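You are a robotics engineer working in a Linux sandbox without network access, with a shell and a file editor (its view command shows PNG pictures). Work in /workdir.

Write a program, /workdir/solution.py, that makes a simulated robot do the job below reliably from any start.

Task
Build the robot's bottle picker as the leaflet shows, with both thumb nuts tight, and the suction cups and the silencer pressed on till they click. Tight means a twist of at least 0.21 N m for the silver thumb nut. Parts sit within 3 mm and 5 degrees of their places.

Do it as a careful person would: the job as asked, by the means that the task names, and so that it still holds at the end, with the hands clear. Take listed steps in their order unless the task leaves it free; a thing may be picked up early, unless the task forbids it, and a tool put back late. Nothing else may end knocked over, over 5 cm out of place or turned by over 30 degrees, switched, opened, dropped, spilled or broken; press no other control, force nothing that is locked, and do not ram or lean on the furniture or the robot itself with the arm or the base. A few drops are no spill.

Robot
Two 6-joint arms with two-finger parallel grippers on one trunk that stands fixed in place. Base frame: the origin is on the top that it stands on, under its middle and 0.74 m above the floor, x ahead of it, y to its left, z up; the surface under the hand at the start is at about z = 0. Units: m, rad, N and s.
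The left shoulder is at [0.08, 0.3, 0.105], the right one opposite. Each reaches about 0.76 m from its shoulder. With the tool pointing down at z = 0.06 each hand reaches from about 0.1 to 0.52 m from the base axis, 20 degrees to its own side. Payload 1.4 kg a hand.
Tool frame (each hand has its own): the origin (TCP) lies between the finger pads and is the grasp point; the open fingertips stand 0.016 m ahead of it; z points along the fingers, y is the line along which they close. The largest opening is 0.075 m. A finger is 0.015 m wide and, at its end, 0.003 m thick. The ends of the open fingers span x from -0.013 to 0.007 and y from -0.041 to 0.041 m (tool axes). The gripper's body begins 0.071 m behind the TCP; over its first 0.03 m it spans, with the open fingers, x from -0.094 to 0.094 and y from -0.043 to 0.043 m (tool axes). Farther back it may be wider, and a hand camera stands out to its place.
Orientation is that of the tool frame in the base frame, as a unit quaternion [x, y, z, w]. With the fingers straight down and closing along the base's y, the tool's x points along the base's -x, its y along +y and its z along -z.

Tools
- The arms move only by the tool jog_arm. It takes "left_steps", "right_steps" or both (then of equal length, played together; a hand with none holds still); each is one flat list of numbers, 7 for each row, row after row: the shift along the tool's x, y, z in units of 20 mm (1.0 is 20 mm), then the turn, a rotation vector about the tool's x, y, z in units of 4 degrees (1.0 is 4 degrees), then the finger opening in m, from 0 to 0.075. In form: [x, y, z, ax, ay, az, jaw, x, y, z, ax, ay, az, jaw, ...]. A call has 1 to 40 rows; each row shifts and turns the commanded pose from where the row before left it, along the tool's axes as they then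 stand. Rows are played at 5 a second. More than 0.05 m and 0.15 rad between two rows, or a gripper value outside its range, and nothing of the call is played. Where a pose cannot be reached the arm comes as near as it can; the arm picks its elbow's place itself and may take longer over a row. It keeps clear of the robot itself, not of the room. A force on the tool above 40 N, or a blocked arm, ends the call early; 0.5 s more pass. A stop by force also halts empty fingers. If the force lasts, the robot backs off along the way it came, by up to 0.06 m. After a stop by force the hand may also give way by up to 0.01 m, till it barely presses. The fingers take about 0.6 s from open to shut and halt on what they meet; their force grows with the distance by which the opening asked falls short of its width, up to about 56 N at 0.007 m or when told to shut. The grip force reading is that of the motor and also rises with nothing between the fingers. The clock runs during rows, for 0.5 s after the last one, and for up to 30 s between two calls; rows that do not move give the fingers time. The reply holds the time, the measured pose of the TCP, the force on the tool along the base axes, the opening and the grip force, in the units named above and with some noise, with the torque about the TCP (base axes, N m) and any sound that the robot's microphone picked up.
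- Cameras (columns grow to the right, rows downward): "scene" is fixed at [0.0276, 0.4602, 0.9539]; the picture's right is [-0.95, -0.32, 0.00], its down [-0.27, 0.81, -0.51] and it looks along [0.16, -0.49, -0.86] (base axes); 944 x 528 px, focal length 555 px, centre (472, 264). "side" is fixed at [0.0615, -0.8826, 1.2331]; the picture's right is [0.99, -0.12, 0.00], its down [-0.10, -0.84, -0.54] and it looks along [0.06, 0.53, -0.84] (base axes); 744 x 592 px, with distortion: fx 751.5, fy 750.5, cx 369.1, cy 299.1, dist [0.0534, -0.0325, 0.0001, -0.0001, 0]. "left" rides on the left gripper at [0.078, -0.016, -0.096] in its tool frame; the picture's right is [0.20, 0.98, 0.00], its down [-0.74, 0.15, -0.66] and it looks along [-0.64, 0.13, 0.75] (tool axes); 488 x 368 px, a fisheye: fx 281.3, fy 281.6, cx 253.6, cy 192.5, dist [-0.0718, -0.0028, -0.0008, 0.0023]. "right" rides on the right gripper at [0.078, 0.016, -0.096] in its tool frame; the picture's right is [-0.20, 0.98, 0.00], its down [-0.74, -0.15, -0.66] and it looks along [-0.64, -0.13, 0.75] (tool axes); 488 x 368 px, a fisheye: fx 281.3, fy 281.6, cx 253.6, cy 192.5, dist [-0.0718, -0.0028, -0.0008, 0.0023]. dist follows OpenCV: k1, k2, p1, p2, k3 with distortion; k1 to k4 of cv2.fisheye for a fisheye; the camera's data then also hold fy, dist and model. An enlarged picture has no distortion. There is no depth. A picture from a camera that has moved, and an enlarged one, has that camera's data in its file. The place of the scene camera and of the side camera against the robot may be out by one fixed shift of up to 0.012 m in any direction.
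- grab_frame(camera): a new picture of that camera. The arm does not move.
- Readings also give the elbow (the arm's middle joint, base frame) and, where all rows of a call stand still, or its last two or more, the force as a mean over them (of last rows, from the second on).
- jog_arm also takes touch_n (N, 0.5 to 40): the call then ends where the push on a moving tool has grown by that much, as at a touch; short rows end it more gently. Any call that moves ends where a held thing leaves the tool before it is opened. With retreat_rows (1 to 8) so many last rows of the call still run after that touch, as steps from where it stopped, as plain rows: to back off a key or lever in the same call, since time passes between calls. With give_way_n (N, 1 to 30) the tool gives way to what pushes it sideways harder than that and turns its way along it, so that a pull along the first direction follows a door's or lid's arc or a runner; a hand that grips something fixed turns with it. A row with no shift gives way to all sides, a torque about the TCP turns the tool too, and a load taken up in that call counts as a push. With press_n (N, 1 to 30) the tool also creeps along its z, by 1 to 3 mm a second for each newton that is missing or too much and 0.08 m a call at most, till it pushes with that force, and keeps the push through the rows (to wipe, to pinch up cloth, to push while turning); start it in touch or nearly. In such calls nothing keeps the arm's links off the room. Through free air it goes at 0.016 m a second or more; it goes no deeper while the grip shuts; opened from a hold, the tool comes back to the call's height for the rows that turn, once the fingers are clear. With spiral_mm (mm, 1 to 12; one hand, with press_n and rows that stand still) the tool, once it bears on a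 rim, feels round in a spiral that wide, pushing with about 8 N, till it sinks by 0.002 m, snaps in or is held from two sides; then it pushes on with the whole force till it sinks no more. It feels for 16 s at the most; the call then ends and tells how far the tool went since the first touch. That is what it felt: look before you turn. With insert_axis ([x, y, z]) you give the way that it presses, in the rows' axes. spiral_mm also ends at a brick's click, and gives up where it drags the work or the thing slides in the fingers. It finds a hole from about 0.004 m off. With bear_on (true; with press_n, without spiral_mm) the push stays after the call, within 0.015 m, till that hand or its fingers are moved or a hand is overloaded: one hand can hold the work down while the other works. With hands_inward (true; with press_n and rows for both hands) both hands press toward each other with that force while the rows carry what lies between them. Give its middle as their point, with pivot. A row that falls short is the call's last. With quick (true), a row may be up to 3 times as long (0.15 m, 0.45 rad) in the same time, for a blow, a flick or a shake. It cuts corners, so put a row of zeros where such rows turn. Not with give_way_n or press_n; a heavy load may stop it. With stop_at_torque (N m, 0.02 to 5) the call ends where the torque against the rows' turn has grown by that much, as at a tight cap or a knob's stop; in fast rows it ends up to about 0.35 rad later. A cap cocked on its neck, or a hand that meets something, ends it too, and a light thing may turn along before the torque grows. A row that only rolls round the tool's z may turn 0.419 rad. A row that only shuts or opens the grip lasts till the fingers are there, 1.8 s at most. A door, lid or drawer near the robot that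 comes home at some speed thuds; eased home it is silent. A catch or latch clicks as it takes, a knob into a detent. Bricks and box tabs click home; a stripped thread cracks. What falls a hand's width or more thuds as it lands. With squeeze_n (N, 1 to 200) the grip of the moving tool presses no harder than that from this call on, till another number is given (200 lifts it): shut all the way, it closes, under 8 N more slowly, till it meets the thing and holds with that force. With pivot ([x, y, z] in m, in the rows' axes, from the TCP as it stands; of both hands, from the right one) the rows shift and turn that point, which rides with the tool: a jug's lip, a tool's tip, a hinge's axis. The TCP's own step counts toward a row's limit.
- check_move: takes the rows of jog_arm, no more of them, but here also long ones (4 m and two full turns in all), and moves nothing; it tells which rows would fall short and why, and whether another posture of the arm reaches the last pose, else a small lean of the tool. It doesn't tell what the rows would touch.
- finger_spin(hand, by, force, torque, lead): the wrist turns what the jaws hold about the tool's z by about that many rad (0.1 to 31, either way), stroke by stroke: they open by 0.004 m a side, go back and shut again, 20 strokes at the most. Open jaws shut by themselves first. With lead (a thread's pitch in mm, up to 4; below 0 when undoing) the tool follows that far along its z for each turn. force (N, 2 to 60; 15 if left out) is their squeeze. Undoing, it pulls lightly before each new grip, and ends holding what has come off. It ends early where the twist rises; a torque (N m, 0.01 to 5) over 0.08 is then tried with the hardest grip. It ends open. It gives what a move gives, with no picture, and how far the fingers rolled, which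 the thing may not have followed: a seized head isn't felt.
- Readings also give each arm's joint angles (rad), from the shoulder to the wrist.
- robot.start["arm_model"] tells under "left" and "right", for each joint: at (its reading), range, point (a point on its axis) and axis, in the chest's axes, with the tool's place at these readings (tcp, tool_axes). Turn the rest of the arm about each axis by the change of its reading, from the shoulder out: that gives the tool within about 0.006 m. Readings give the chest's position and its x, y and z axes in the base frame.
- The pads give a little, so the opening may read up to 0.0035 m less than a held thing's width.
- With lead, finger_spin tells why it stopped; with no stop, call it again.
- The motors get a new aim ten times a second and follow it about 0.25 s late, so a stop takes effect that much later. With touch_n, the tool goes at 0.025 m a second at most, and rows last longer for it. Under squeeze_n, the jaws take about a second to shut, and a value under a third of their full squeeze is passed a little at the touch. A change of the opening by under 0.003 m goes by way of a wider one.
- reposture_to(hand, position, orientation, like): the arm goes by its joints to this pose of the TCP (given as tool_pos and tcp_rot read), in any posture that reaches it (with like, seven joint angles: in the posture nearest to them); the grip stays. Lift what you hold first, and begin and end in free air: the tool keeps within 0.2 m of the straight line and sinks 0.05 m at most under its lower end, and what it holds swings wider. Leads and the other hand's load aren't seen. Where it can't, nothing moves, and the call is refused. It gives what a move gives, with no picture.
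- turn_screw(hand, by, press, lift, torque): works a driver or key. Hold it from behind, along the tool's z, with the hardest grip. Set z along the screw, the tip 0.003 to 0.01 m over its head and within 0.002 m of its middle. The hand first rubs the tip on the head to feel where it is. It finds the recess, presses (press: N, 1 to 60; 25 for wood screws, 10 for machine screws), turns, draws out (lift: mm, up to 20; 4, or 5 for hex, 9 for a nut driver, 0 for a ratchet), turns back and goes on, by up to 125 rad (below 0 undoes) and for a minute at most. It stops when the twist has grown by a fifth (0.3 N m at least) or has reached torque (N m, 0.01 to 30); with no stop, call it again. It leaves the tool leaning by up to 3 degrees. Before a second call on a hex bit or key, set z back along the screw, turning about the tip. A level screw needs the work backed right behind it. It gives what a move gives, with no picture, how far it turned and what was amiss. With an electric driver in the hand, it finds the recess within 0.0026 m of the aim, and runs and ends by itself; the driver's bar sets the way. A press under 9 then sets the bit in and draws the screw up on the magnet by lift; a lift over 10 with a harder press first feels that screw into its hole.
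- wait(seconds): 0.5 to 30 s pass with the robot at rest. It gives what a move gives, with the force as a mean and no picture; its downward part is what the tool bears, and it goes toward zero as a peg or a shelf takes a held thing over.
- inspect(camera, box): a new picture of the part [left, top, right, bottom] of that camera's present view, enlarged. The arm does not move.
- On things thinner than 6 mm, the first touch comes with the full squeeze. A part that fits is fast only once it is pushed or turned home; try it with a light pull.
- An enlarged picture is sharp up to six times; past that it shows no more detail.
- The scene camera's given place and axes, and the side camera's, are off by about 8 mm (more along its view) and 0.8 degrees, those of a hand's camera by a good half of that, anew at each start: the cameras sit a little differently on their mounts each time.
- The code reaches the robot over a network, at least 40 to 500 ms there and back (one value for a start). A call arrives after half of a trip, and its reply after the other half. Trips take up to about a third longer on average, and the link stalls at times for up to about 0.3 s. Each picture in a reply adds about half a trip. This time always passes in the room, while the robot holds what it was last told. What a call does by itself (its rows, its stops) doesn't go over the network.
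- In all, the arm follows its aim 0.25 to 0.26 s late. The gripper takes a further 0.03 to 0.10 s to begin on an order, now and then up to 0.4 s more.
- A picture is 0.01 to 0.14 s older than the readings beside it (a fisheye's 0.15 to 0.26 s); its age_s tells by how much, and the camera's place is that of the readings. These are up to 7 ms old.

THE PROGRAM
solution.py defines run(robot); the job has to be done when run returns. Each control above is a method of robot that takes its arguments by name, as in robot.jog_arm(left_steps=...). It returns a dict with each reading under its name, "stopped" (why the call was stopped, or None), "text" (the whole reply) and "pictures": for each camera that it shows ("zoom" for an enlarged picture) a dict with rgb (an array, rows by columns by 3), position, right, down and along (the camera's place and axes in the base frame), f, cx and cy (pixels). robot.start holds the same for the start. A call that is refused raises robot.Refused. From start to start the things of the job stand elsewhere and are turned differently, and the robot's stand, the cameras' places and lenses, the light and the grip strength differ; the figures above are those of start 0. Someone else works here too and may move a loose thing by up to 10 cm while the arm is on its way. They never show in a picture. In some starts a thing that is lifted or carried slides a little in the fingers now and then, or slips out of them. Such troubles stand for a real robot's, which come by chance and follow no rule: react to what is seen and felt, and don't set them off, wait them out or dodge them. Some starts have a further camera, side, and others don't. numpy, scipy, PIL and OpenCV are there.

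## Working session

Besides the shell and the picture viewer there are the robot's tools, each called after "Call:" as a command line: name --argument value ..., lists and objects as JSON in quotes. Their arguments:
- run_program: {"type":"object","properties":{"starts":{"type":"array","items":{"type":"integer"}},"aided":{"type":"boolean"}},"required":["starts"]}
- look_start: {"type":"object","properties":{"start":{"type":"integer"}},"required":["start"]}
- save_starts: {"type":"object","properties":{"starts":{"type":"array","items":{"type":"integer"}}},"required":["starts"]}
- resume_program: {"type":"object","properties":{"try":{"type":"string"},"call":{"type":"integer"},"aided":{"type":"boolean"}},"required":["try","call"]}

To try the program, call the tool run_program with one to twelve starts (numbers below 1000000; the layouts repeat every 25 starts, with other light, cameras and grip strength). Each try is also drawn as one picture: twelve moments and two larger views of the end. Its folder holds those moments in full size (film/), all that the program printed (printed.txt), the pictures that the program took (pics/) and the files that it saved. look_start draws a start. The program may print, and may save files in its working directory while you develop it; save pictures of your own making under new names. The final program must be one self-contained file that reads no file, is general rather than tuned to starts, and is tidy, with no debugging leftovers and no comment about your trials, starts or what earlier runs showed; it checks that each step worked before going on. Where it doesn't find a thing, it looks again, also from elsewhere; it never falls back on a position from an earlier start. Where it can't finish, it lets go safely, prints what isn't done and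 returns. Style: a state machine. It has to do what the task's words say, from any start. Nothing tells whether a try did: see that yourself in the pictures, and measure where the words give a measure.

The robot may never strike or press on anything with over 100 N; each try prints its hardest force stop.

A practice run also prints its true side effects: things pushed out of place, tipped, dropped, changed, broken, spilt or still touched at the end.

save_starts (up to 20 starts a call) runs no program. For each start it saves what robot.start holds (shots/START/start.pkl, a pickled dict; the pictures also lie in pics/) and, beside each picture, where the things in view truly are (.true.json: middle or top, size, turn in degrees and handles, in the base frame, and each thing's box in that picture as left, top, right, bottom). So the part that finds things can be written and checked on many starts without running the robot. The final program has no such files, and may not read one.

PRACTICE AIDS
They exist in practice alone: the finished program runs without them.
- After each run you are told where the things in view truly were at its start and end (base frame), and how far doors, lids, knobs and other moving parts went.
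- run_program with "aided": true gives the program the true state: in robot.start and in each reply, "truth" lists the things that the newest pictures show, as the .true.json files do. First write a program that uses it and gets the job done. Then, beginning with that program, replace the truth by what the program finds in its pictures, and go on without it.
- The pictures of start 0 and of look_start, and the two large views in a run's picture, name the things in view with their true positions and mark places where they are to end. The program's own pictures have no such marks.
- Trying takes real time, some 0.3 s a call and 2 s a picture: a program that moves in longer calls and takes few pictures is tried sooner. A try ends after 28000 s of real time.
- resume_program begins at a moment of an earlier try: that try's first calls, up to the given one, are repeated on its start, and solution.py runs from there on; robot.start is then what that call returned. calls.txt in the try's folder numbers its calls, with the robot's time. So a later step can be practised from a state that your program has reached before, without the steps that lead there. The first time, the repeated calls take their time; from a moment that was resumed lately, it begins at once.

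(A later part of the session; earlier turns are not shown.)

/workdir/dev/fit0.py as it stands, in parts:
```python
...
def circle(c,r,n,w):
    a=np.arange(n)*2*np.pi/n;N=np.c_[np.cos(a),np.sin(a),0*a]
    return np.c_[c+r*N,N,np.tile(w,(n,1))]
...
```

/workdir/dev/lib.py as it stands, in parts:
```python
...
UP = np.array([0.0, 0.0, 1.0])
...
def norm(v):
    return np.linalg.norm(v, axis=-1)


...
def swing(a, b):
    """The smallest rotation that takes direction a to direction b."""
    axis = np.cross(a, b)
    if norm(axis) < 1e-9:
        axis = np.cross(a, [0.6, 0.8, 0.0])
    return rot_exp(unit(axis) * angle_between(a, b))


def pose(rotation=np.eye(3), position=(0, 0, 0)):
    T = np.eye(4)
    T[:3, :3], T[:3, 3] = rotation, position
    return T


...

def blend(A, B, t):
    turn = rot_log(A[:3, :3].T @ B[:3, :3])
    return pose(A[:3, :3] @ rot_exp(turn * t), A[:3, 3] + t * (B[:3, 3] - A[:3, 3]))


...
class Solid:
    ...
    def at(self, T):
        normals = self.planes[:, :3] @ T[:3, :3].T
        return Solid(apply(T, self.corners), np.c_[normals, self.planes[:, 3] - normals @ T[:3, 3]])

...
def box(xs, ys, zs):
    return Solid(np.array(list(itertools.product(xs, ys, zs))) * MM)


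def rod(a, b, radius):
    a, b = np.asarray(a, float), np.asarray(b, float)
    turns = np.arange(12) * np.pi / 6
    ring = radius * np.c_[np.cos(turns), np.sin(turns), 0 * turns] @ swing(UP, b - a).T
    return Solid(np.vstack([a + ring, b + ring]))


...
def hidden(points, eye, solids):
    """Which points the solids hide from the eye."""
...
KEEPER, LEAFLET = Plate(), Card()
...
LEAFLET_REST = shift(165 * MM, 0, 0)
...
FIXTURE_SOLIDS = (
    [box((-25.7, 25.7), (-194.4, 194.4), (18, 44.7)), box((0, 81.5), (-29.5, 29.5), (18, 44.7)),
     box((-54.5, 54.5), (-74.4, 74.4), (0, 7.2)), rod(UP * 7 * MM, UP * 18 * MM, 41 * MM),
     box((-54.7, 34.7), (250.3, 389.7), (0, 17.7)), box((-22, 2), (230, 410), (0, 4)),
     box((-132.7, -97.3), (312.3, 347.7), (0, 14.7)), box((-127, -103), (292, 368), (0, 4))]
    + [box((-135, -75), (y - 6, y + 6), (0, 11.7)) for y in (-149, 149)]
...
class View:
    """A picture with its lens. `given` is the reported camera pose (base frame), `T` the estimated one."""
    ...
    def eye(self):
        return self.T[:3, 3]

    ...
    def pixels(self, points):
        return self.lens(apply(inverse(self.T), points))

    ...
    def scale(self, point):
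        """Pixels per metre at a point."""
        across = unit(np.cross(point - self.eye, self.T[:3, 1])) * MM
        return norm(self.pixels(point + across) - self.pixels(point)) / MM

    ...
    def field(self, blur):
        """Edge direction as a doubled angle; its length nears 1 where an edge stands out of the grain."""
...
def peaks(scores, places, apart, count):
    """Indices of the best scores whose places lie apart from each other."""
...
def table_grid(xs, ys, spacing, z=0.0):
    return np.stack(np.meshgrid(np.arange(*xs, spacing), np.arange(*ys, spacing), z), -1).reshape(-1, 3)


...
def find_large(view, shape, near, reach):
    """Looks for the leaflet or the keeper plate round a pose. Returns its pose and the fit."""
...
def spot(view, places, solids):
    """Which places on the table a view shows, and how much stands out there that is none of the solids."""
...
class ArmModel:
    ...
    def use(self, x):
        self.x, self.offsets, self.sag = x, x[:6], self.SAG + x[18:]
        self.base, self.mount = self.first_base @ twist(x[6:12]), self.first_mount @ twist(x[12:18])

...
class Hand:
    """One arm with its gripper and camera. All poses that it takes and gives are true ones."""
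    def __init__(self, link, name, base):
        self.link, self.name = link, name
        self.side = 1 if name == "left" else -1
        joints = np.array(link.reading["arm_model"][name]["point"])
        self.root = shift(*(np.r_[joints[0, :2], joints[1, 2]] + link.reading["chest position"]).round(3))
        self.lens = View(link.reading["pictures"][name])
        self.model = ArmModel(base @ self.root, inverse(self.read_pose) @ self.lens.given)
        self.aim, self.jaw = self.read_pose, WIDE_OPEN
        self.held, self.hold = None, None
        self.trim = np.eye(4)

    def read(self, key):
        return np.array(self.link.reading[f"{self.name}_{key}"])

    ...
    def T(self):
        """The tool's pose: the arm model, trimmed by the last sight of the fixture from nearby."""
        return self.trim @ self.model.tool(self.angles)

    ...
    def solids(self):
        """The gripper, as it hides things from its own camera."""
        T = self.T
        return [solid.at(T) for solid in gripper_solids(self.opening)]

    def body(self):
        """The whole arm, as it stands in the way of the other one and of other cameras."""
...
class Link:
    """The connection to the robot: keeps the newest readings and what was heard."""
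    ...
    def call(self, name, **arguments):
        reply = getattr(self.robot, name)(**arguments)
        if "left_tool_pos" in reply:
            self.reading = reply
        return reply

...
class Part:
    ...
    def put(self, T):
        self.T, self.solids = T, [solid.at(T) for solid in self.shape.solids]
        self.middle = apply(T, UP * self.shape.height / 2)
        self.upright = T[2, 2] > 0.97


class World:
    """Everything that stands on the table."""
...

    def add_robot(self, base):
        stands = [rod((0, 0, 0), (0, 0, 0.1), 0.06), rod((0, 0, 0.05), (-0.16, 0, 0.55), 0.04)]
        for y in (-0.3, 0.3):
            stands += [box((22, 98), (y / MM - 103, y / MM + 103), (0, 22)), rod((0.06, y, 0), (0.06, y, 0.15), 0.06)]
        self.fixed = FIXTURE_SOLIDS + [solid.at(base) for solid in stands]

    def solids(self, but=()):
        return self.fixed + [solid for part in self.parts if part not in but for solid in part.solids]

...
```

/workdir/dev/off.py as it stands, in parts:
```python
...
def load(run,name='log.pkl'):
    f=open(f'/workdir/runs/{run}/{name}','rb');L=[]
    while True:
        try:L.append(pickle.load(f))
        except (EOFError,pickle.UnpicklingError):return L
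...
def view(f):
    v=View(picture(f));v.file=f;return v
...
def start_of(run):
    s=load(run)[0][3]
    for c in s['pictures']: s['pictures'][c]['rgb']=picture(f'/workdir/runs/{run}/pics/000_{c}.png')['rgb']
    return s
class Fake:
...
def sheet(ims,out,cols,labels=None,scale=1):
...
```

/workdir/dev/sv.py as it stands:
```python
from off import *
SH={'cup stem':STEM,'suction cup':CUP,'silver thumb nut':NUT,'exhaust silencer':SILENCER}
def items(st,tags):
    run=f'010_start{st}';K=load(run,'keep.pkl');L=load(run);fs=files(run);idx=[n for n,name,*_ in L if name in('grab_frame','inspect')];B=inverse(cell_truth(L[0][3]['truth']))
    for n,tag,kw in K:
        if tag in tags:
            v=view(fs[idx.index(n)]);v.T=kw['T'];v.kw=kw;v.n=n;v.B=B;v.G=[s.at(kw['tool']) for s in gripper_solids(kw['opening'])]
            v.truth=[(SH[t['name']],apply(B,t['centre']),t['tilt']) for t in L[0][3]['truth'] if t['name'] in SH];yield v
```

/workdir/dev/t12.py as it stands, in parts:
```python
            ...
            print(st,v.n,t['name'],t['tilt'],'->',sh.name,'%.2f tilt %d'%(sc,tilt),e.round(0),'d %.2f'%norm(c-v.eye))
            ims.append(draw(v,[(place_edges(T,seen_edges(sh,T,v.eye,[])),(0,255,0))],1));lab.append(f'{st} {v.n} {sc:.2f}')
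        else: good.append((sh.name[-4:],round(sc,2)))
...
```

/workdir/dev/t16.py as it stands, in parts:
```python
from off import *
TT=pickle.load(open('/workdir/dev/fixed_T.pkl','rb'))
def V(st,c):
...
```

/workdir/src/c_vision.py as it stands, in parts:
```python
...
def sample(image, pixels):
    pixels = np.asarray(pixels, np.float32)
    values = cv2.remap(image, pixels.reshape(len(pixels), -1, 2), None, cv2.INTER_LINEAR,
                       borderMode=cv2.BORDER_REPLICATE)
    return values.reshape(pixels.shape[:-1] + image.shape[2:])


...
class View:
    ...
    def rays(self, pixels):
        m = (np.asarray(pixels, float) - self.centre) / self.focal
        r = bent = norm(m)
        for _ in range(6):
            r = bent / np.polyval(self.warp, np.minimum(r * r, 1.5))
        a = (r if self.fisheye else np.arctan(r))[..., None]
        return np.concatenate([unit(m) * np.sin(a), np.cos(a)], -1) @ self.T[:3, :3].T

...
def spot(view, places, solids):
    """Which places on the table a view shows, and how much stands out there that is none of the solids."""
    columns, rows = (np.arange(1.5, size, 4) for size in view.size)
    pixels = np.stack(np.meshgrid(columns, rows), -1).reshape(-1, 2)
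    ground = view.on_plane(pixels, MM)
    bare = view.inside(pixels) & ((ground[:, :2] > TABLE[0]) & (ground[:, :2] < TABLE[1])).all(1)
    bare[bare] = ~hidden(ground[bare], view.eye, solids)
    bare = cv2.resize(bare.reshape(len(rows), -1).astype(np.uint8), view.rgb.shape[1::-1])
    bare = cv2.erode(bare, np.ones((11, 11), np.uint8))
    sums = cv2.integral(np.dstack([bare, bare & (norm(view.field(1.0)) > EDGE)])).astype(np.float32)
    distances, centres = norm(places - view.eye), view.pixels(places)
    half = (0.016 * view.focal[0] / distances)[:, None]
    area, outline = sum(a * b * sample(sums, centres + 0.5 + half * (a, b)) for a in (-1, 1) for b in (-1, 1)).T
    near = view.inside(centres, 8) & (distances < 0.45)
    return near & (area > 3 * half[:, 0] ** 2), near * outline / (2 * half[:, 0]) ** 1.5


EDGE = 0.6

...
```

View /workdir/pics/m1.png

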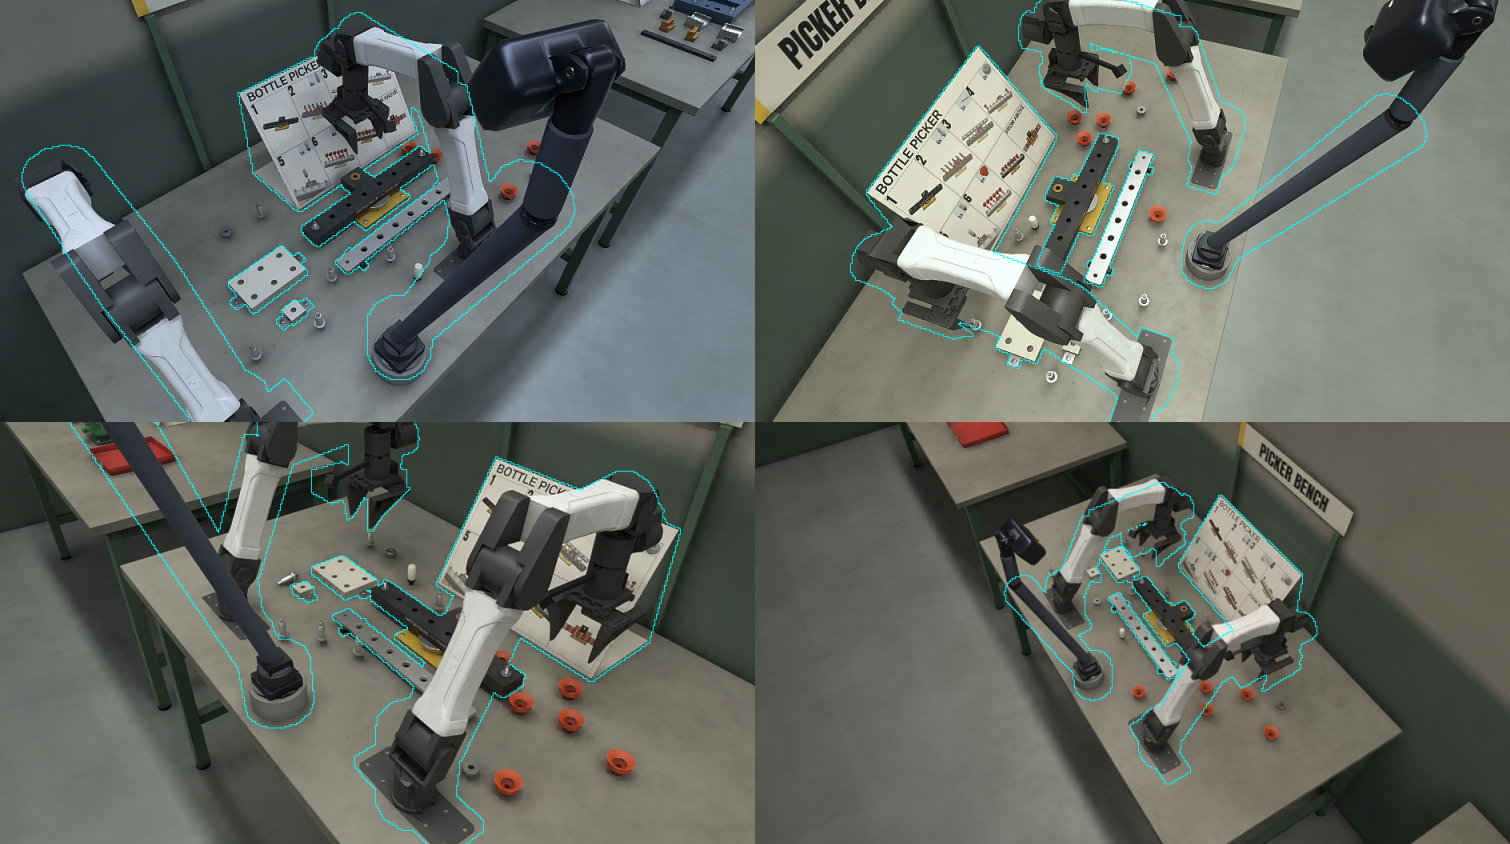

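```bash
cd /workdir && python3 - <<'E'
p='src/e_world.py';s=open(p).read()
a=s.index('    def add_robot');b=s.index('    def solids(self, but')
s=s[:a]+'''    def add_robot(self, base, shoulders):
        """Enters the mast, which stands on the robot's base frame, and the feet of the arms."""
        mast = [rod((0, 0, 0), (0, 0, 0.09), 0.054), rod((0, 0, 0.05), (-0.16, 0, 0.55), 0.035)]
        foot = [box((-38, 38), (-102, 102), (0, 5)), rod((0, 0, 0), (0, 0, 0.09), 0.048)]
        self.fixed = (FIXTURE_SOLIDS + [solid.at(base) for solid in mast]
                      + [solid.at(levelled(shoulder)) for shoulder in shoulders for solid in foot])

'''+s[b:]
open(p,'w').write(s)
p='src/a_base.py';s=open(p).read()
s=s.replace('''def blend(''','''def levelled(T):
    """T set upright on the table."""
    return pose(swing(T[:3, 2], UP) @ T[:3, :3], T[:3, 3] * (1, 1, 0))


def blend(''')
open(p,'w').write(s)
E
python3 dev/build.py lib; cat > dev/t17.py <<'E'
from sv import *
import lib
ims=[];lab=[];T_=[];F_=[]
places=table_grid((-.37,.34),(-.64,.65),.008,.012)
for st in (6,3,9,8,10):
    s=start_of(f'010_start{st}');w=World();sv=View(s['pictures']['scene']);sv.T=pickle.load(open('/workdir/dev/fixed_T.pkl','rb'))[st,'scene']
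    w.leaflet.put(find_large(sv,LEAFLET,LEAFLET_REST,.08)[0]);L=load(f'010_start{st}');link=Link(Fake(s))
    H={n:Hand(link,n,np.eye(4)) for n in('left','right')}
    for n,tag,kw in load(f'010_start{st}','keep.pkl'):
        if tag=='model':m=H[kw['hand']].model;m.first_base=kw['base'];m.use(kw['x'])
    for v in items(st,['survey']):
        link.reading=[d for n,_,_,d,*_ in L if n<=v.n and 'left_tool_pos' in d][-1]
        w.add_robot(v.B,v.kw['bases']);t=time.time()
        so=w.solids()+v.G+H['left' if v.kw['hand']=='right' else 'right'].body()
        seen,sc=spot(v,places,so);dt=time.time()-t
        im=v.rgb.copy();im[norm(v.field(1.0))>lib.EDGE]=(255,255,255)
        for u in v.pixels(places[seen]): im[int(u[1]),int(u[0])]=(0,0,255)
        C=np.array([c for _,c,_ in v.truth]);bad=False
        for sh,c,tilt in v.truth:
            d=norm(places[:,:2]-c[:2])
            if seen[d.argmin()]:
                T_.append((round(sc[d<.025].max(),2),sh.name[-4:]))
                if T_[-1][0]<.5: bad=True;cv2.circle(im,tuple(int(x) for x in v.pixels(c)),14,(255,255,0),1)
        for k in peaks(sc,places,.05,14):
            if sc[k]<.25:break
            true=norm(C[:,:2]-places[k,:2]).min()<.06 or norm(v.pixels(C)-v.pixels(places[k])).min()<v.scale(places[k])*.04
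            if not true:F_.append(round(sc[k],2));bad=True
            u=tuple(int(x) for x in v.pixels(places[k]));cv2.putText(im,'%.1f'%sc[k],u,0,.45,(0,255,0) if true else(255,0,0),2)
        if bad: ims.append(im);lab.append(f'{st} {v.n}')
print(dt,len(T_),sorted(T_)[:25],np.median([t for t,_ in T_]));print(len(F_),np.sort(F_),len(ims))
sheet(ims[::max(1,len(ims)//12)][:12],'pics/m1.png',4,lab,.9)
E
python3 dev/t17.py | sed 's/np.float64//g'
```

```text
0.024874448776245117 233 [((2.8), ' nut'), ((2.99), 'stem'), ((3.05), 'stem'), ((3.06), 'stem'), ((3.1), 'stem'), ((3.14), 'stem'), ((3.25), ' cup'), ((3.41), 'stem'), ((3.44), 'stem'), ((3.45), 'stem'), ((3.58), 'ncer'), ((3.58), 'stem'), ((3.62), 'stem'), ((3.62), 'stem'), ((3.65), 'stem'), ((3.67), 'stem'), ((3.72), 'stem'), ((3.73), 'stem'), ((3.73), 'stem'), ((3.74), 'stem'), ((3.76), 'stem'), ((3.76), 'stem'), ((3.76), 'stem'), ((3.77), 'stem'), ((3.81), 'stem')] 4.46
283 [0.25 0.25 0.26 0.26 0.26 0.26 0.26 0.26 0.26 0.26 0.26 0.27 0.27 0.27 0.27 0.27 0.27 0.27 0.27 0.27 0.28 0.28 0.28 0.28 0.28 0.28 0.28 0.28 0.29 0.29 0.29 0.29 0.3  0.3  0.3  0.31 0.31 0.31 0.32
 0.32 0.32 0.33 0.33 0.34 0.34 0.34 0.34 0.34 0.35 0.36 0.36 0.37 0.37 0.39 0.39 0.39 0.39 0.39 0.39 0.39 0.4  0.4  0.4  0.4  0.4  0.4  0.4  0.41 0.41 0.42 0.42 0.43 0.43 0.43 0.43 0.43 0.43 0.44
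 0.44 0.45 0.45 0.45 0.45 0.45 0.45 0.45 0.46 0.47 0.47 0.48 0.48 0.48 0.49 0.49 0.49 0.5  0.5  0.5  0.5  0.51 0.51 0.52 0.52 0.52 0.53 0.53 0.53 0.54 0.54 0.55 0.57 0.57 0.57 0.58 0.58 0.59 0.59
 0.59 0.59 0.6  0.6  0.6  0.6  0.6  0.6  0.6  0.6  0.61 0.61 0.61 0.62 0.62 0.62 0.64 0.64 0.65 0.65 0.65 0.66 0.66 0.67 0.67 0.68 0.68 0.7  0.71 0.71 0.71 0.71 0.72 0.72 0.74 0.75 0.75 0.76 0.77
 0.77 0.77 0.78 0.78 0.79 0.8  0.8  0.8  0.8  0.8  0.82 0.82 0.84 0.84 0.84 0.84 0.84 0.86 0.86 0.87 0.87 0.88 0.88 0.88 0.89 0.89 0.89 0.89 0.92 0.92 0.94 0.95 0.96 0.96 0.96 0.99 0.99 1.02 1.03
 1.04 1.04 1.05 1.06 1.06 1.07 1.08 1.08 1.08 1.09 1.12 1.12 1.12 1.13 1.14 1.15 1.15 1.16 1.17 1.18 1.21 1.23 1.24 1.24 1.25 1.28 1.28 1.29 1.31 1.34 1.34 1.36 1.39 1.4  1.4  1.41 1.41 1.41 1.42
 1.46 1.46 1.48 1.5  1.52 1.52 1.55 1.6  1.61 1.61 1.68 1.69 1.69 1.7  1.73 1.74 1.75 1.91 1.98 2.   2.03 2.04 2.04 2.08 2.08 2.15 2.18 2.21 2.22 2.25 2.32 2.35 2.35 2.39 2.48 2.51 2.53 2.58 2.58
 2.66 2.68 2.72 2.74 2.76 2.82 2.91 3.01 3.29 3.34] 86
```

View /workdir/pics/m1.png

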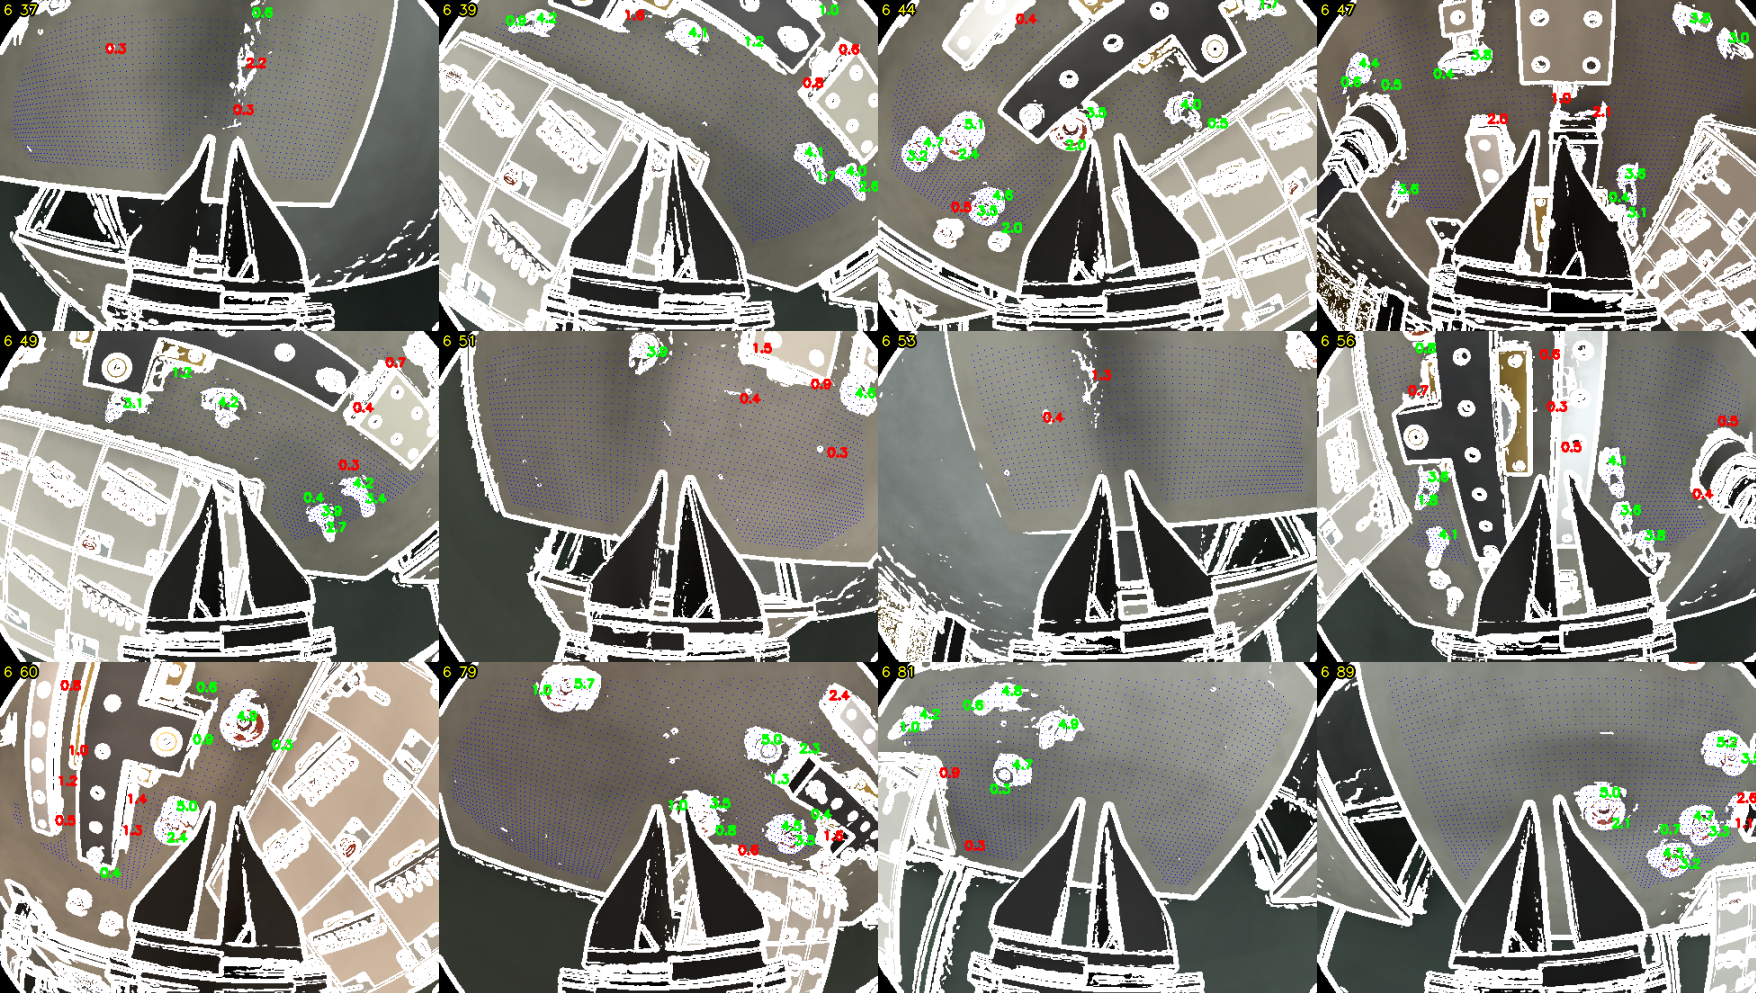

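```bash
cd /workdir && python3 - <<'E'
p='src/c_vision.py';s=open(p).read()
a=s.index('    sums = cv2.integral');b=s.index('EDGE = 0.6')
s=s[:a]+'''    field = view.field(1.0)
    edge = bare * (norm(field) > EDGE)
    sums = cv2.integral(np.dstack([bare, edge, field * edge[..., None]])).astype(np.float32)
    distances, centres = norm(places - view.eye), view.pixels(places)
    half = 0.018 * view.focal[0] / distances
    inside = sum(a * b * sample(sums, centres + 0.5 + half[:, None] * (a, b)) for a in (-1, 1) for b in (-1, 1))
    near = view.inside(centres, 8) & (distances < 0.45)
    return near & (inside[:, 0] > 2.8 * half ** 2), near * (inside[:, 1] - STRAIGHT * norm(inside[:, 2:])) / (2 * half) ** 1.5


STRAIGHT = 1
'''+s[b:]
open(p,'w').write(s)
s=open('dev/t17.py').read()
s=s.replace("        seen,sc=spot(v,places,so)","        ALL.append((st,v,so));continue\n        seen,sc=spot(v,places,so)").replace("ims=[];lab=[];","ALL=[];ims=[];lab=[];")
s=s[:s.index("        seen,sc=spot")]+"pickle.dump(ALL,open('/tmp/all.pkl','wb'))\n"
open('dev/t17.py','w').write(s)
E
python3 dev/build.py lib; python3 dev/t17.py; cat > dev/t18.py <<'E'
from sv import *
import lib
ALL=pickle.load(open('/tmp/all.pkl','rb'));places=table_grid((-.37,.34),(-.64,.65),.008,.012)
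for lib.EDGE,lib.STRAIGHT in ((.85,1),(.95,1),(.97,1),(.92,.7),(.92,1)):
    ims=[];lab=[];T_=[];F_=[]
    for st,v,so in ALL:
        seen,sc=spot(v,places,so)
        im=v.rgb.copy();im[norm(v.field(1.0))>lib.EDGE]=(255,255,255)
        C=np.array([c for _,c,_ in v.truth]);bad=0
        for sh,c,tilt in v.truth:
            d=norm(places[:,:2]-c[:2])
            if seen[d.argmin()]: T_.append((float(round(sc[d<.025].max(),2)),sh.name[-4:]))
        for k in peaks(sc,places,.05,14):
            if sc[k]<.2:break
            true=norm(C[:,:2]-places[k,:2]).min()<.06 or norm(v.pixels(C)-v.pixels(places[k])).min()<v.scale(places[k])*.045
            if not true:F_.append(round(sc[k],2));bad=max(bad,sc[k])
            u=tuple(int(x) for x in v.pixels(places[k]));cv2.putText(im,'%.1f'%sc[k],u,0,.45,(0,255,0) if true else(255,0,0),2)
        ims.append((bad,im,f'{st} {v.n} {v.kw["ok"]}',v,so))
    print(lib.EDGE,lib.STRAIGHT,len(T_),sorted(T_)[:8],np.median([t for t,_ in T_]));print(len(F_),np.sort(F_)[-20:])
ims=sorted(ims,key=lambda x:-x[0])[:6]
for _,im,_,v,so in ims:
    g=np.stack(np.meshgrid(np.arange(0,488,2),np.arange(0,368,2)),-1).reshape(-1,2)
    m=hidden(v.eye+v.rays(g),v.eye,so).reshape(184,244).astype(np.uint8);m=cv2.resize(m,(488,368),interpolation=0);im[cv2.dilate(m,None)>m]=(0,255,255)
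sheet([i[1] for i in ims],'pics/m1.png',3,[i[2] for i in ims])
E
python3 dev/t18.py
```

```text
0.85 1 236 [(1.05, 'stem'), (1.07, 'stem'), (1.13, ' cup'), (1.28, 'stem'), (1.31, 'stem'), (1.32, ' nut'), (1.43, 'stem'), (1.46, 'stem')] 2.48
32 [0.42 0.44 0.49 0.51 0.52 0.55 0.61 0.63 0.65 0.69 0.7  0.72 0.74 0.76 0.78 0.79 0.79 0.85 0.88 1.37]
0.95 1 236 [(0.39, 'stem'), (0.41, 'stem'), (0.41, 'stem'), (0.41, 'stem'), (0.42, 'stem'), (0.43, ' cup'), (0.43, ' nut'), (0.44, 'stem')] 1.335
14 [0.21 0.22 0.22 0.23 0.23 0.28 0.29 0.31 0.41 0.46 0.46 0.47 0.48 0.73]
0.97 1 236 [(0.11, 'stem'), (0.13, 'stem'), (0.14, 'stem'), (0.16, 'stem'), (0.17, 'stem'), (0.17, 'stem'), (0.18, 'stem'), (0.19, 'stem')] 0.84
4 [0.21 0.26 0.3  0.41]
0.92 0.7 236 [(0.75, 'stem'), (0.8, 'stem'), (0.86, 'stem'), (0.87, ' cup'), (0.91, 'stem'), (0.91, 'stem'), (0.92, 'stem'), (0.93, 'stem')] 1.915
38 [0.38 0.38 0.38 0.4  0.4  0.41 0.41 0.41 0.45 0.46 0.49 0.49 0.49 0.55 0.56 0.58 0.72 0.82 0.86 1.25]
0.92 1 236 [(0.65, ' cup'), (0.69, 'stem'), (0.73, 'stem'), (0.74, 'stem'), (0.77, 'stem'), (0.79, 'stem'), (0.8, 'stem'), (0.82, 'stem')] 1.795
20 [0.23 0.24 0.24 0.24 0.24 0.26 0.27 0.33 0.34 0.35 0.37 0.38 0.39 0.45 0.47 0.52 0.58 0.68 0.72 1.02]
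```

View /workdir/pics/m1.png

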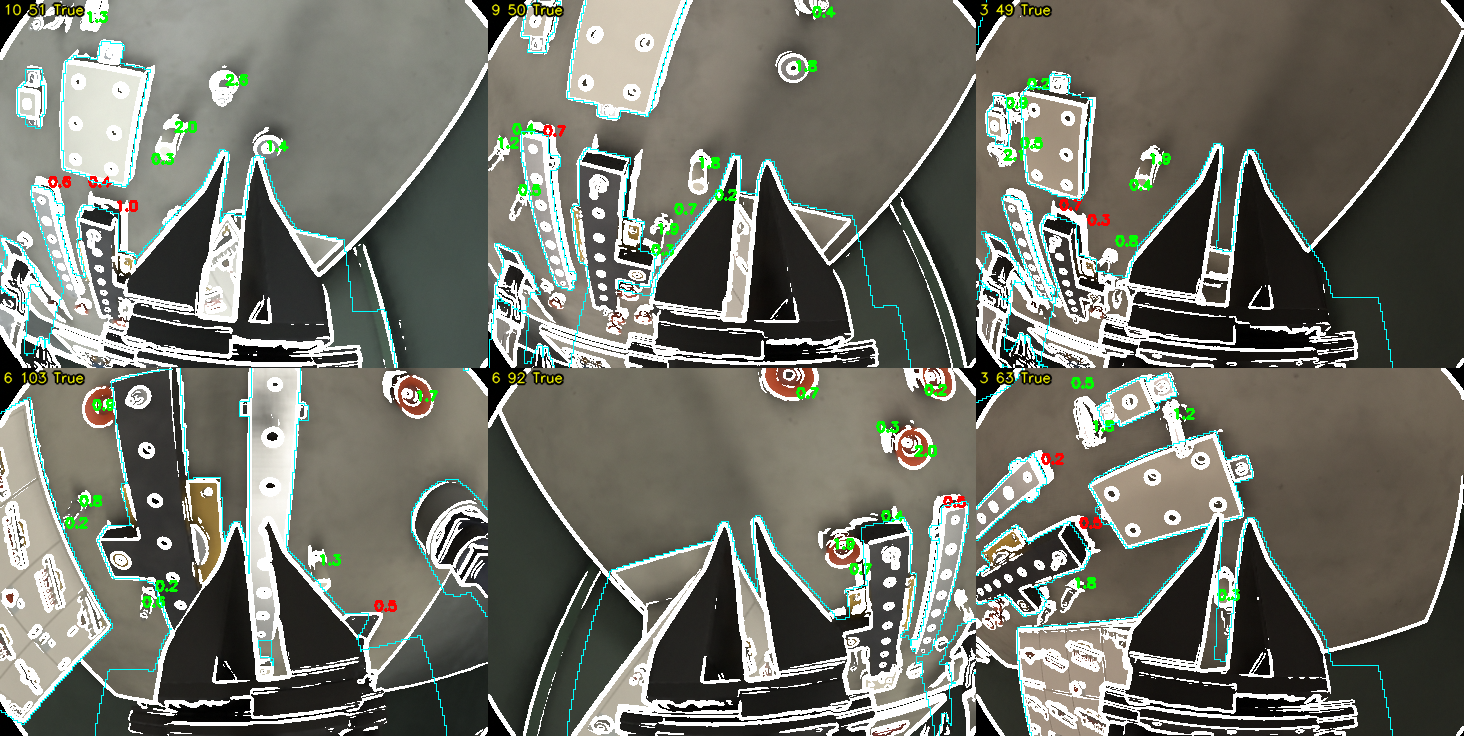

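```bash
cd /workdir && grep -v "sight\|mount\|model" runs/009_start0/dbg.txt | cut -c1-260 | head -48; echo; grep -v "sight\|mount\|model" runs/009_start7/dbg.txt | cut -c1-200 | head -24
```

```text
[37] locate silencer 91 0.85 [-2.95  6.4  -0.   -0.57  0.01 -1.22]
[38] down l [ 79.6 101.2  36.1] lag [-0.8  0.2  1.3] F [-1.8  1.9 -0.3] Mz 0.01 w 32.0 TRUE 81 101 26 tilt 0 yaw 44
[39] shut l [ 79.4 100.8  36.1] lag [-1.  -0.2  1.3] F [-0.8  1.  -0.1] Mz 0.01 w 16.9 TRUE 81 101 26 tilt 0 yaw 44
[40] hover l [-174.2   48.9   53.8] lag [ 0.4 -0.3  1.1] F [ 0.6 -0.5 -0.4] Mz -0.02 w 16.9 TRUE -174 51 42 tilt 0 yaw 104
[41] held silencer 57 0.76 [  2.73 -28.65   0.    -0.63  -0.36  -1.38] mid [-173.75   48.48   40.64] TRUE -174 51 42 tilt 0 yaw 104
[42]    >> jog_arm {'touch_n': 4} ["stopped in row 5 (left hand): the force on the tool changed by as much as was asked; the commanded pose now lies on the row's line, as far along as the tool got"]
[42] set l [-174.9   51.8   37.4] lag [ 0.6  1.2 -0. ] F [0.  1.4 0.1] Mz 0.02 w 16.9 TRUE -175 53 26 tilt 1 yaw 104
[45] released l [-174.5   50.8   80.4] lag [ 1.   0.  -1.9] F [ 0.1  0.  -1.1] Mz 0.03 w 32.0 TRUE -175 52 26 tilt 0 yaw 104
[48] locate silencer 74 0.69 [-5.91 13.12 -0.    0.82  4.24 -0.67]
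[49] down r [-175.6   54.4   36.9] lag [-1.4  0.2  1.6] F [0.5 0.  0.7] Mz 0.0 w 31.8 TRUE -175 52 26 tilt 0 yaw 104
[50] shut r [-175.2   53.9   36.2] lag [-1.  -0.3  1. ] F [ 0.  -0.7 -0.1] Mz -0.03 w 17.1 TRUE -176 53 26 tilt 0 yaw 104
[51] hover r [61.2  0.9 94.4] lag [0.4 0.8 0.8] F [ 0.5 -0.2 -0.2] Mz 0.04 w 16.8 TRUE 61 1 84 tilt 0 yaw 179
[52] held silencer 48 0.67 [ -2.94 -22.77  -0.    -0.8    0.44  -0.81] mid [59.79  2.24 81.24] TRUE 61 1 84 tilt 0 yaw 179
[53] touch -1.6 r [61.9 -1.4 70.4] lag [0.2 0.1 1.4] F [-2.2 -1.4  0.1] Mz 0.01 w 16.8 TRUE 61 0 61 tilt 1 yaw 179
[54]    >> jog_arm {} ['heard: snap']
[54] push -2.9 r [61.3 -1.3 69.1] lag [-0.4  0.3  1.6] F [0.2 1.8 4. ] Mz -0.02 w 16.8 TRUE 60 0 60 tilt 1 yaw 180
[55] push -3.3 r [61.1 -1.3 68.7] lag [-0.5  0.3  2.8] F [0.2 1.6 6.8] Mz -0.08 w 16.8 TRUE 60 0 60 tilt 1 yaw -180
[56] push -3.6 r [61.2 -1.3 68.4] lag [-0.3  0.4  4. ] F [ 0.3  2.4 10.2] Mz -0.02 w 16.8 TRUE 60 0 60 tilt 1 yaw -179
[57] push -3.9 r [61.  -1.3 68.1] lag [-0.4  0.4  5.2] F [-1.2  2.9 10.4] Mz -0.04 w 16.8 TRUE 60 0 60 tilt 1 yaw -179
[58] push -4.1 r [61.  -1.4 67.9] lag [-0.3  0.4  6.5] F [-1.6  2.8 11.2] Mz -0.04 w 16.8 TRUE 60 0 60 tilt 1 yaw -179
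[59] push -4.5 r [60.8 -1.3 67.5] lag [-0.4  0.5  7.7] F [-1.9  2.2 14.8] Mz -0.02 w 16.8 TRUE 60 0 60 tilt 1 yaw -178
[60] push -4.8 r [60.8 -1.3 67.2] lag [-0.4  0.6  8.9] F [-1.6  2.3 16.5] Mz 0.01 w 16.8 TRUE 60 0 60 tilt 1 yaw -178
[61] push -5.2 r [60.8 -1.6 66.8] lag [-0.3  0.3 10. ] F [-2.4  3.2 18.1] Mz 0.04 w 16.8 TRUE 60 0 60 tilt 1 yaw -178
[64] released r [ 62.7  -2.3 100.5] lag [ 1.5 -0.3 -1.3] F [-1.3 -0.4 -0.4] Mz 0.02 w 25.9 TRUE 60 0 60 tilt 0 yaw -178
[67] locate cup stem 164 0.92 [-4.67 -1.1  -0.   -0.63 -1.63  1.2 ]
[68] down l [-162.   250.5   39.3] lag [-0.3 -1.   1.1] F [-0.2 -0.4  0.5] Mz -0.01 w 27.9 TRUE -161 253 27 tilt 0 yaw -23
[69] shut l [-161.4  251.    39. ] lag [ 0.2 -0.5  0.8] F [-0.7  0.8  2.9] Mz -0.03 w 12.6 TRUE -162 253 27 tilt 0 yaw -23
[70] hover l [ -0.4 -24.1  95.9] lag [-0.4  0.4  0.7] F [-0.4  1.7 -1.4] Mz -0.01 w 12.6 TRUE 0 -25 87 tilt 0 yaw 127
[71] held cup stem 126 0.89 [-4.55  4.51  0.    0.59 -0.21  0.54] mid [  0.13 -24.91  87.07] TRUE 0 -25 87 tilt 0 yaw 127
[72]    >> jog_arm {'touch_n': 6} ["stopped in row 10 (left hand): the force on the tool changed by as much as was asked; the commanded pose now lies on the row's line, as far along as the tool got"]
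[72] touch 0.9 l [  0.7 -23.9  70.2] lag [0.1 0.1 0.1] F [-0.9 -0.1 -0.4] Mz 0.0 w 12.6 TRUE 0 -25 60 tilt 0 yaw 127
[75] released l [  1.9 -24.3 115.9] lag [ 1.4 -0.4 -1.4] F [ 1.  -1.7  0.2] Mz -0.03 w 21.7 TRUE 0 -25 59 tilt 0 yaw 127
[79] locate cup stem 167 0.94 [ 2.87  7.56  0.    0.52 -0.22  3.06]
[80] down r [-229.   195.4   43. ] lag [-2.5 -0.3  3. ] F [-0.1  1.4  0.8] Mz -0.02 w 27.7 TRUE -227 196 27 tilt 0 yaw 88
[81] shut r [-229.2  195.    42.6] lag [-2.7 -0.7  2.5] F [0.  0.6 3.2] Mz 0.01 w 12.7 TRUE -227 196 27 tilt 0 yaw 88
[82] hover r [  2.2 -71.5  98.7] lag [-0.1  1.3  1.6] F [ 0.7 -0.1 -0.5] Mz 0.01 w 12.7 TRUE -1 -74 85 tilt 0 yaw -76
[83] held cup stem 140 0.89 [ 4.03  6.17 -0.   -0.1  -0.05 -0.66] mid [ -0.87 -73.73  85.31] TRUE -1 -74 85 tilt 0 yaw -76
[84]    >> jog_arm {'touch_n': 6} ["stopped in row 9 (right hand): the force on the tool changed by as much as was asked; the commanded pose now lies on the row's line, as far along as the tool got"]
[84] touch 0.3 r [  2.3 -73.2  72.5] lag [-0.3  0.2  0.1] F [-1.4 -0.4  0.7] Mz 0.0 w 12.7 TRUE 0 -75 59 tilt 0 yaw -76
[87] released r [  2.2 -72.4 117.8] lag [-0.2  1.1 -1.9] F [-0.7 -0.5 -0.3] Mz -0.04 w 21.5 TRUE 0 -75 59 tilt 0 yaw -76
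[89] locate suction cup 51 0.3 [22.31  3.11  0.    0.66  0.97  3.06]
[90] down r [ 121.8 -242.7   27.3] lag [0.2 1.3 0.3] F [ 0.1 -0.7  1.1] Mz 0.03 w 53.3 TRUE 121 -245 14 tilt 0 yaw -176
[91] shut r [ 121.6 -242.9   26.7] lag [ 0.   1.1 -0.3] F [0.8 0.  2.6] Mz -0.01 w 38.3 TRUE 121 -245 14 tilt 1 yaw -177
[92] hover r [ -1.5 -23.  124.3] lag [-0.5  0.9 -1.1] F [1.  0.7 0.5] Mz 0.0 w 38.3 TRUE -1 -24 112 tilt 0 yaw -117
[93] held suction cup 57 0.33 [  6.11 -14.12   0.     3.61   0.04   2.43] mid [  1.41 -25.76 114.27] TRUE -1 -24 112 tilt 0 yaw -117
[94]    >> jog_arm {'touch_n': 6} ['heard: snap', "stopped in row 9 (right hand): the force on the tool changed by as much as was asked; the commanded pose now lies on the row's line, as far along as the tool got"]
[94] touch 4.8 r [ -2.3 -22.7 103.4] lag [ 0.8 -0.9 -0. ] F [-0.2 -0.5  1. ] Mz 0.01 w 38.3 TRUE 0 -25 92 tilt 1 yaw -117
[95] push 3.0 r [ -2.3 -22.3 101.6] lag [ 0.9 -0.4 -0.3] F [0.3 0.7 0.9] Mz 0.0 w 38.3 TRUE 0 -25 91 tilt 1 yaw -117

[37] locate thumb nut 82 0.77 [-0.35  0.62  0.    0.44 -0.02 -0.69]
[38] down l [117.6  22.2  20.5] lag [-0.7  0.2  1.3] F [ 0.4 -0.5 -0.1] Mz 0.02 w 41.9 TRUE 118 22 8 tilt 0 yaw 79
[39] shut l [118.3  22.1  20.5] lag [-0.   0.1  1.3] F [ 0.1 -0.1 -0.5] Mz -0.01 w 26.2 TRUE 118 22 8 tilt 0 yaw 79
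[40] hover l [ -1.1 175.  105.2] lag [-0.7  0.1  0. ] F [ 1.1 -0.6  0.3] Mz -0.04 w 26.2 TRUE -2 175 93 tilt 0 yaw 168
[41] held thumb nut 73 0.78 [-0.   -3.48 -0.   -0.46 -0.45 -0.11] mid [ -0.6  175.53  91.88] TRUE -2 175 93 tilt 0 yaw 168
[42]    >> jog_arm {'touch_n': 4} ["stopped in row 9 (left hand): the force on the tool changed by as much as was asked; the commanded pose now lies on the row's line, as far along as the tool got"]
[42] touch 13.9 l [  0.6 174.7  84.3] lag [ 1.4  0.2 -0.1] F [1.4 0.6 1.7] Mz 0.01 w 26.2 TRUE 0 175 72 tilt 0 yaw 168
[44] spin -1.7 13.5 l [ -0.4 174.6  83.8] lag [ 0.2 -1.1 -0.2] F [ 1.3 -0.8  2.4] Mz 0.07 w 26.2 TRUE 0 175 71 tilt 0 yaw 69
[46] back l [  0.2 174.5  82.6] lag [-0.2 -0.  -1.4] F [ 1.4 -0.3 -0.6] Mz -0.01 w 40.4 TRUE 0 175 71 tilt 0 yaw 69
[47] shut l [ -0.1 174.3  82.7] lag [-0.5 -0.2 -1.3] F [ 0.4 -0.9 -0.1] Mz 0.01 w 26.4 TRUE 0 175 71 tilt 0 yaw 69
[48] spin -3.4 11.8 l [ -0.3 175.6  82.2] lag [ 0.4  0.  -1.1] F [-1.5 -0.3  0.6] Mz 0.05 w 26.4 TRUE 0 175 71 tilt 0 yaw -127
[50] back l [  1.4 174.8  82.9] lag [ 1.   0.1 -0.4] F [0.5 1.5 0. ] Mz -0.01 w 40.4 TRUE 0 175 71 tilt 0 yaw -126
[51] shut l [ -0.  174.2  82.3] lag [-0.4 -0.5 -1. ] F [0.4 1.4 1.5] Mz -0.03 w 26.7 TRUE 0 175 71 tilt 0 yaw -126
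[52] spin -3.6 11.3 l [ -0.5 174.9  81.7] lag [ 0.5 -0.7 -0.9] F [1.1 1.6 1.5] Mz 0.03 w 26.7 TRUE 0 175 70 tilt 0 yaw 28
[54] back l [  0.6 174.2  80.9] lag [ 0.3 -0.4 -1.6] F [ 1.5 -0.2  0.9] Mz -0.01 w 40.0 TRUE 0 175 70 tilt 0 yaw 28
[55] shut l [  0.4 174.1  81. ] lag [ 0.1 -0.5 -1.5] F [ 0.3 -1.1 -0.5] Mz -0.02 w 26.8 TRUE 0 175 70 tilt 0 yaw 28
[56] spin -3.6 9.9 l [ -0.2 175.3  80.3] lag [ 0.8 -0.2 -1.5] F [ 1.7  2.2 -0.6] Mz 0.06 w 26.8 TRUE 0 175 69 tilt 0 yaw -178
[58] back l [  0.9 173.8  80.2] lag [ 0.8 -0.8 -1.6] F [ 1.3 -0.4 -0.8] Mz 0.01 w 40.0 TRUE 0 175 69 tilt 0 yaw -178
[59] shut l [  0.4 173.   79.8] lag [ 0.3 -1.6 -2. ] F [0.4 1.5 0.4] Mz -0.01 w 26.6 TRUE 0 175 69 tilt 0 yaw -178
[60] spin -3.6 9.0 l [ -0.2 175.7  79.4] lag [ 1.   0.2 -1.6] F [0.8 1.2 0.7] Mz 0.03 w 26.5 TRUE 0 175 69 tilt 0 yaw -23
[62] back l [  0.8 173.   79.4] lag [ 0.9 -1.6 -1.6] F [ 1.2  0.1 -0.6] Mz -0.03 w 40.7 TRUE 0 175 69 tilt 0 yaw -23
[63] shut l [  0.3 173.1  79.3] lag [ 0.4 -1.5 -1.7] F [1.  0.9 0.8] Mz -0.01 w 26.4 TRUE 0 175 69 tilt 0 yaw -23
[64] spin -3.6 8.4 l [ -0.5 175.7  78.7] lag [ 0.8  0.2 -1.6] F [ 2.1 -0.7  0.3] Mz 0.03 w 26.3 TRUE 0 175 68 tilt 0 yaw 133
[66] back l [  0.4 172.6  78.1] lag [ 0.6 -2.  -2.2] F [1.1 0.7 0.5] Mz -0.03 w 40.2 TRUE 0 175 68 tilt 0 yaw 133
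```

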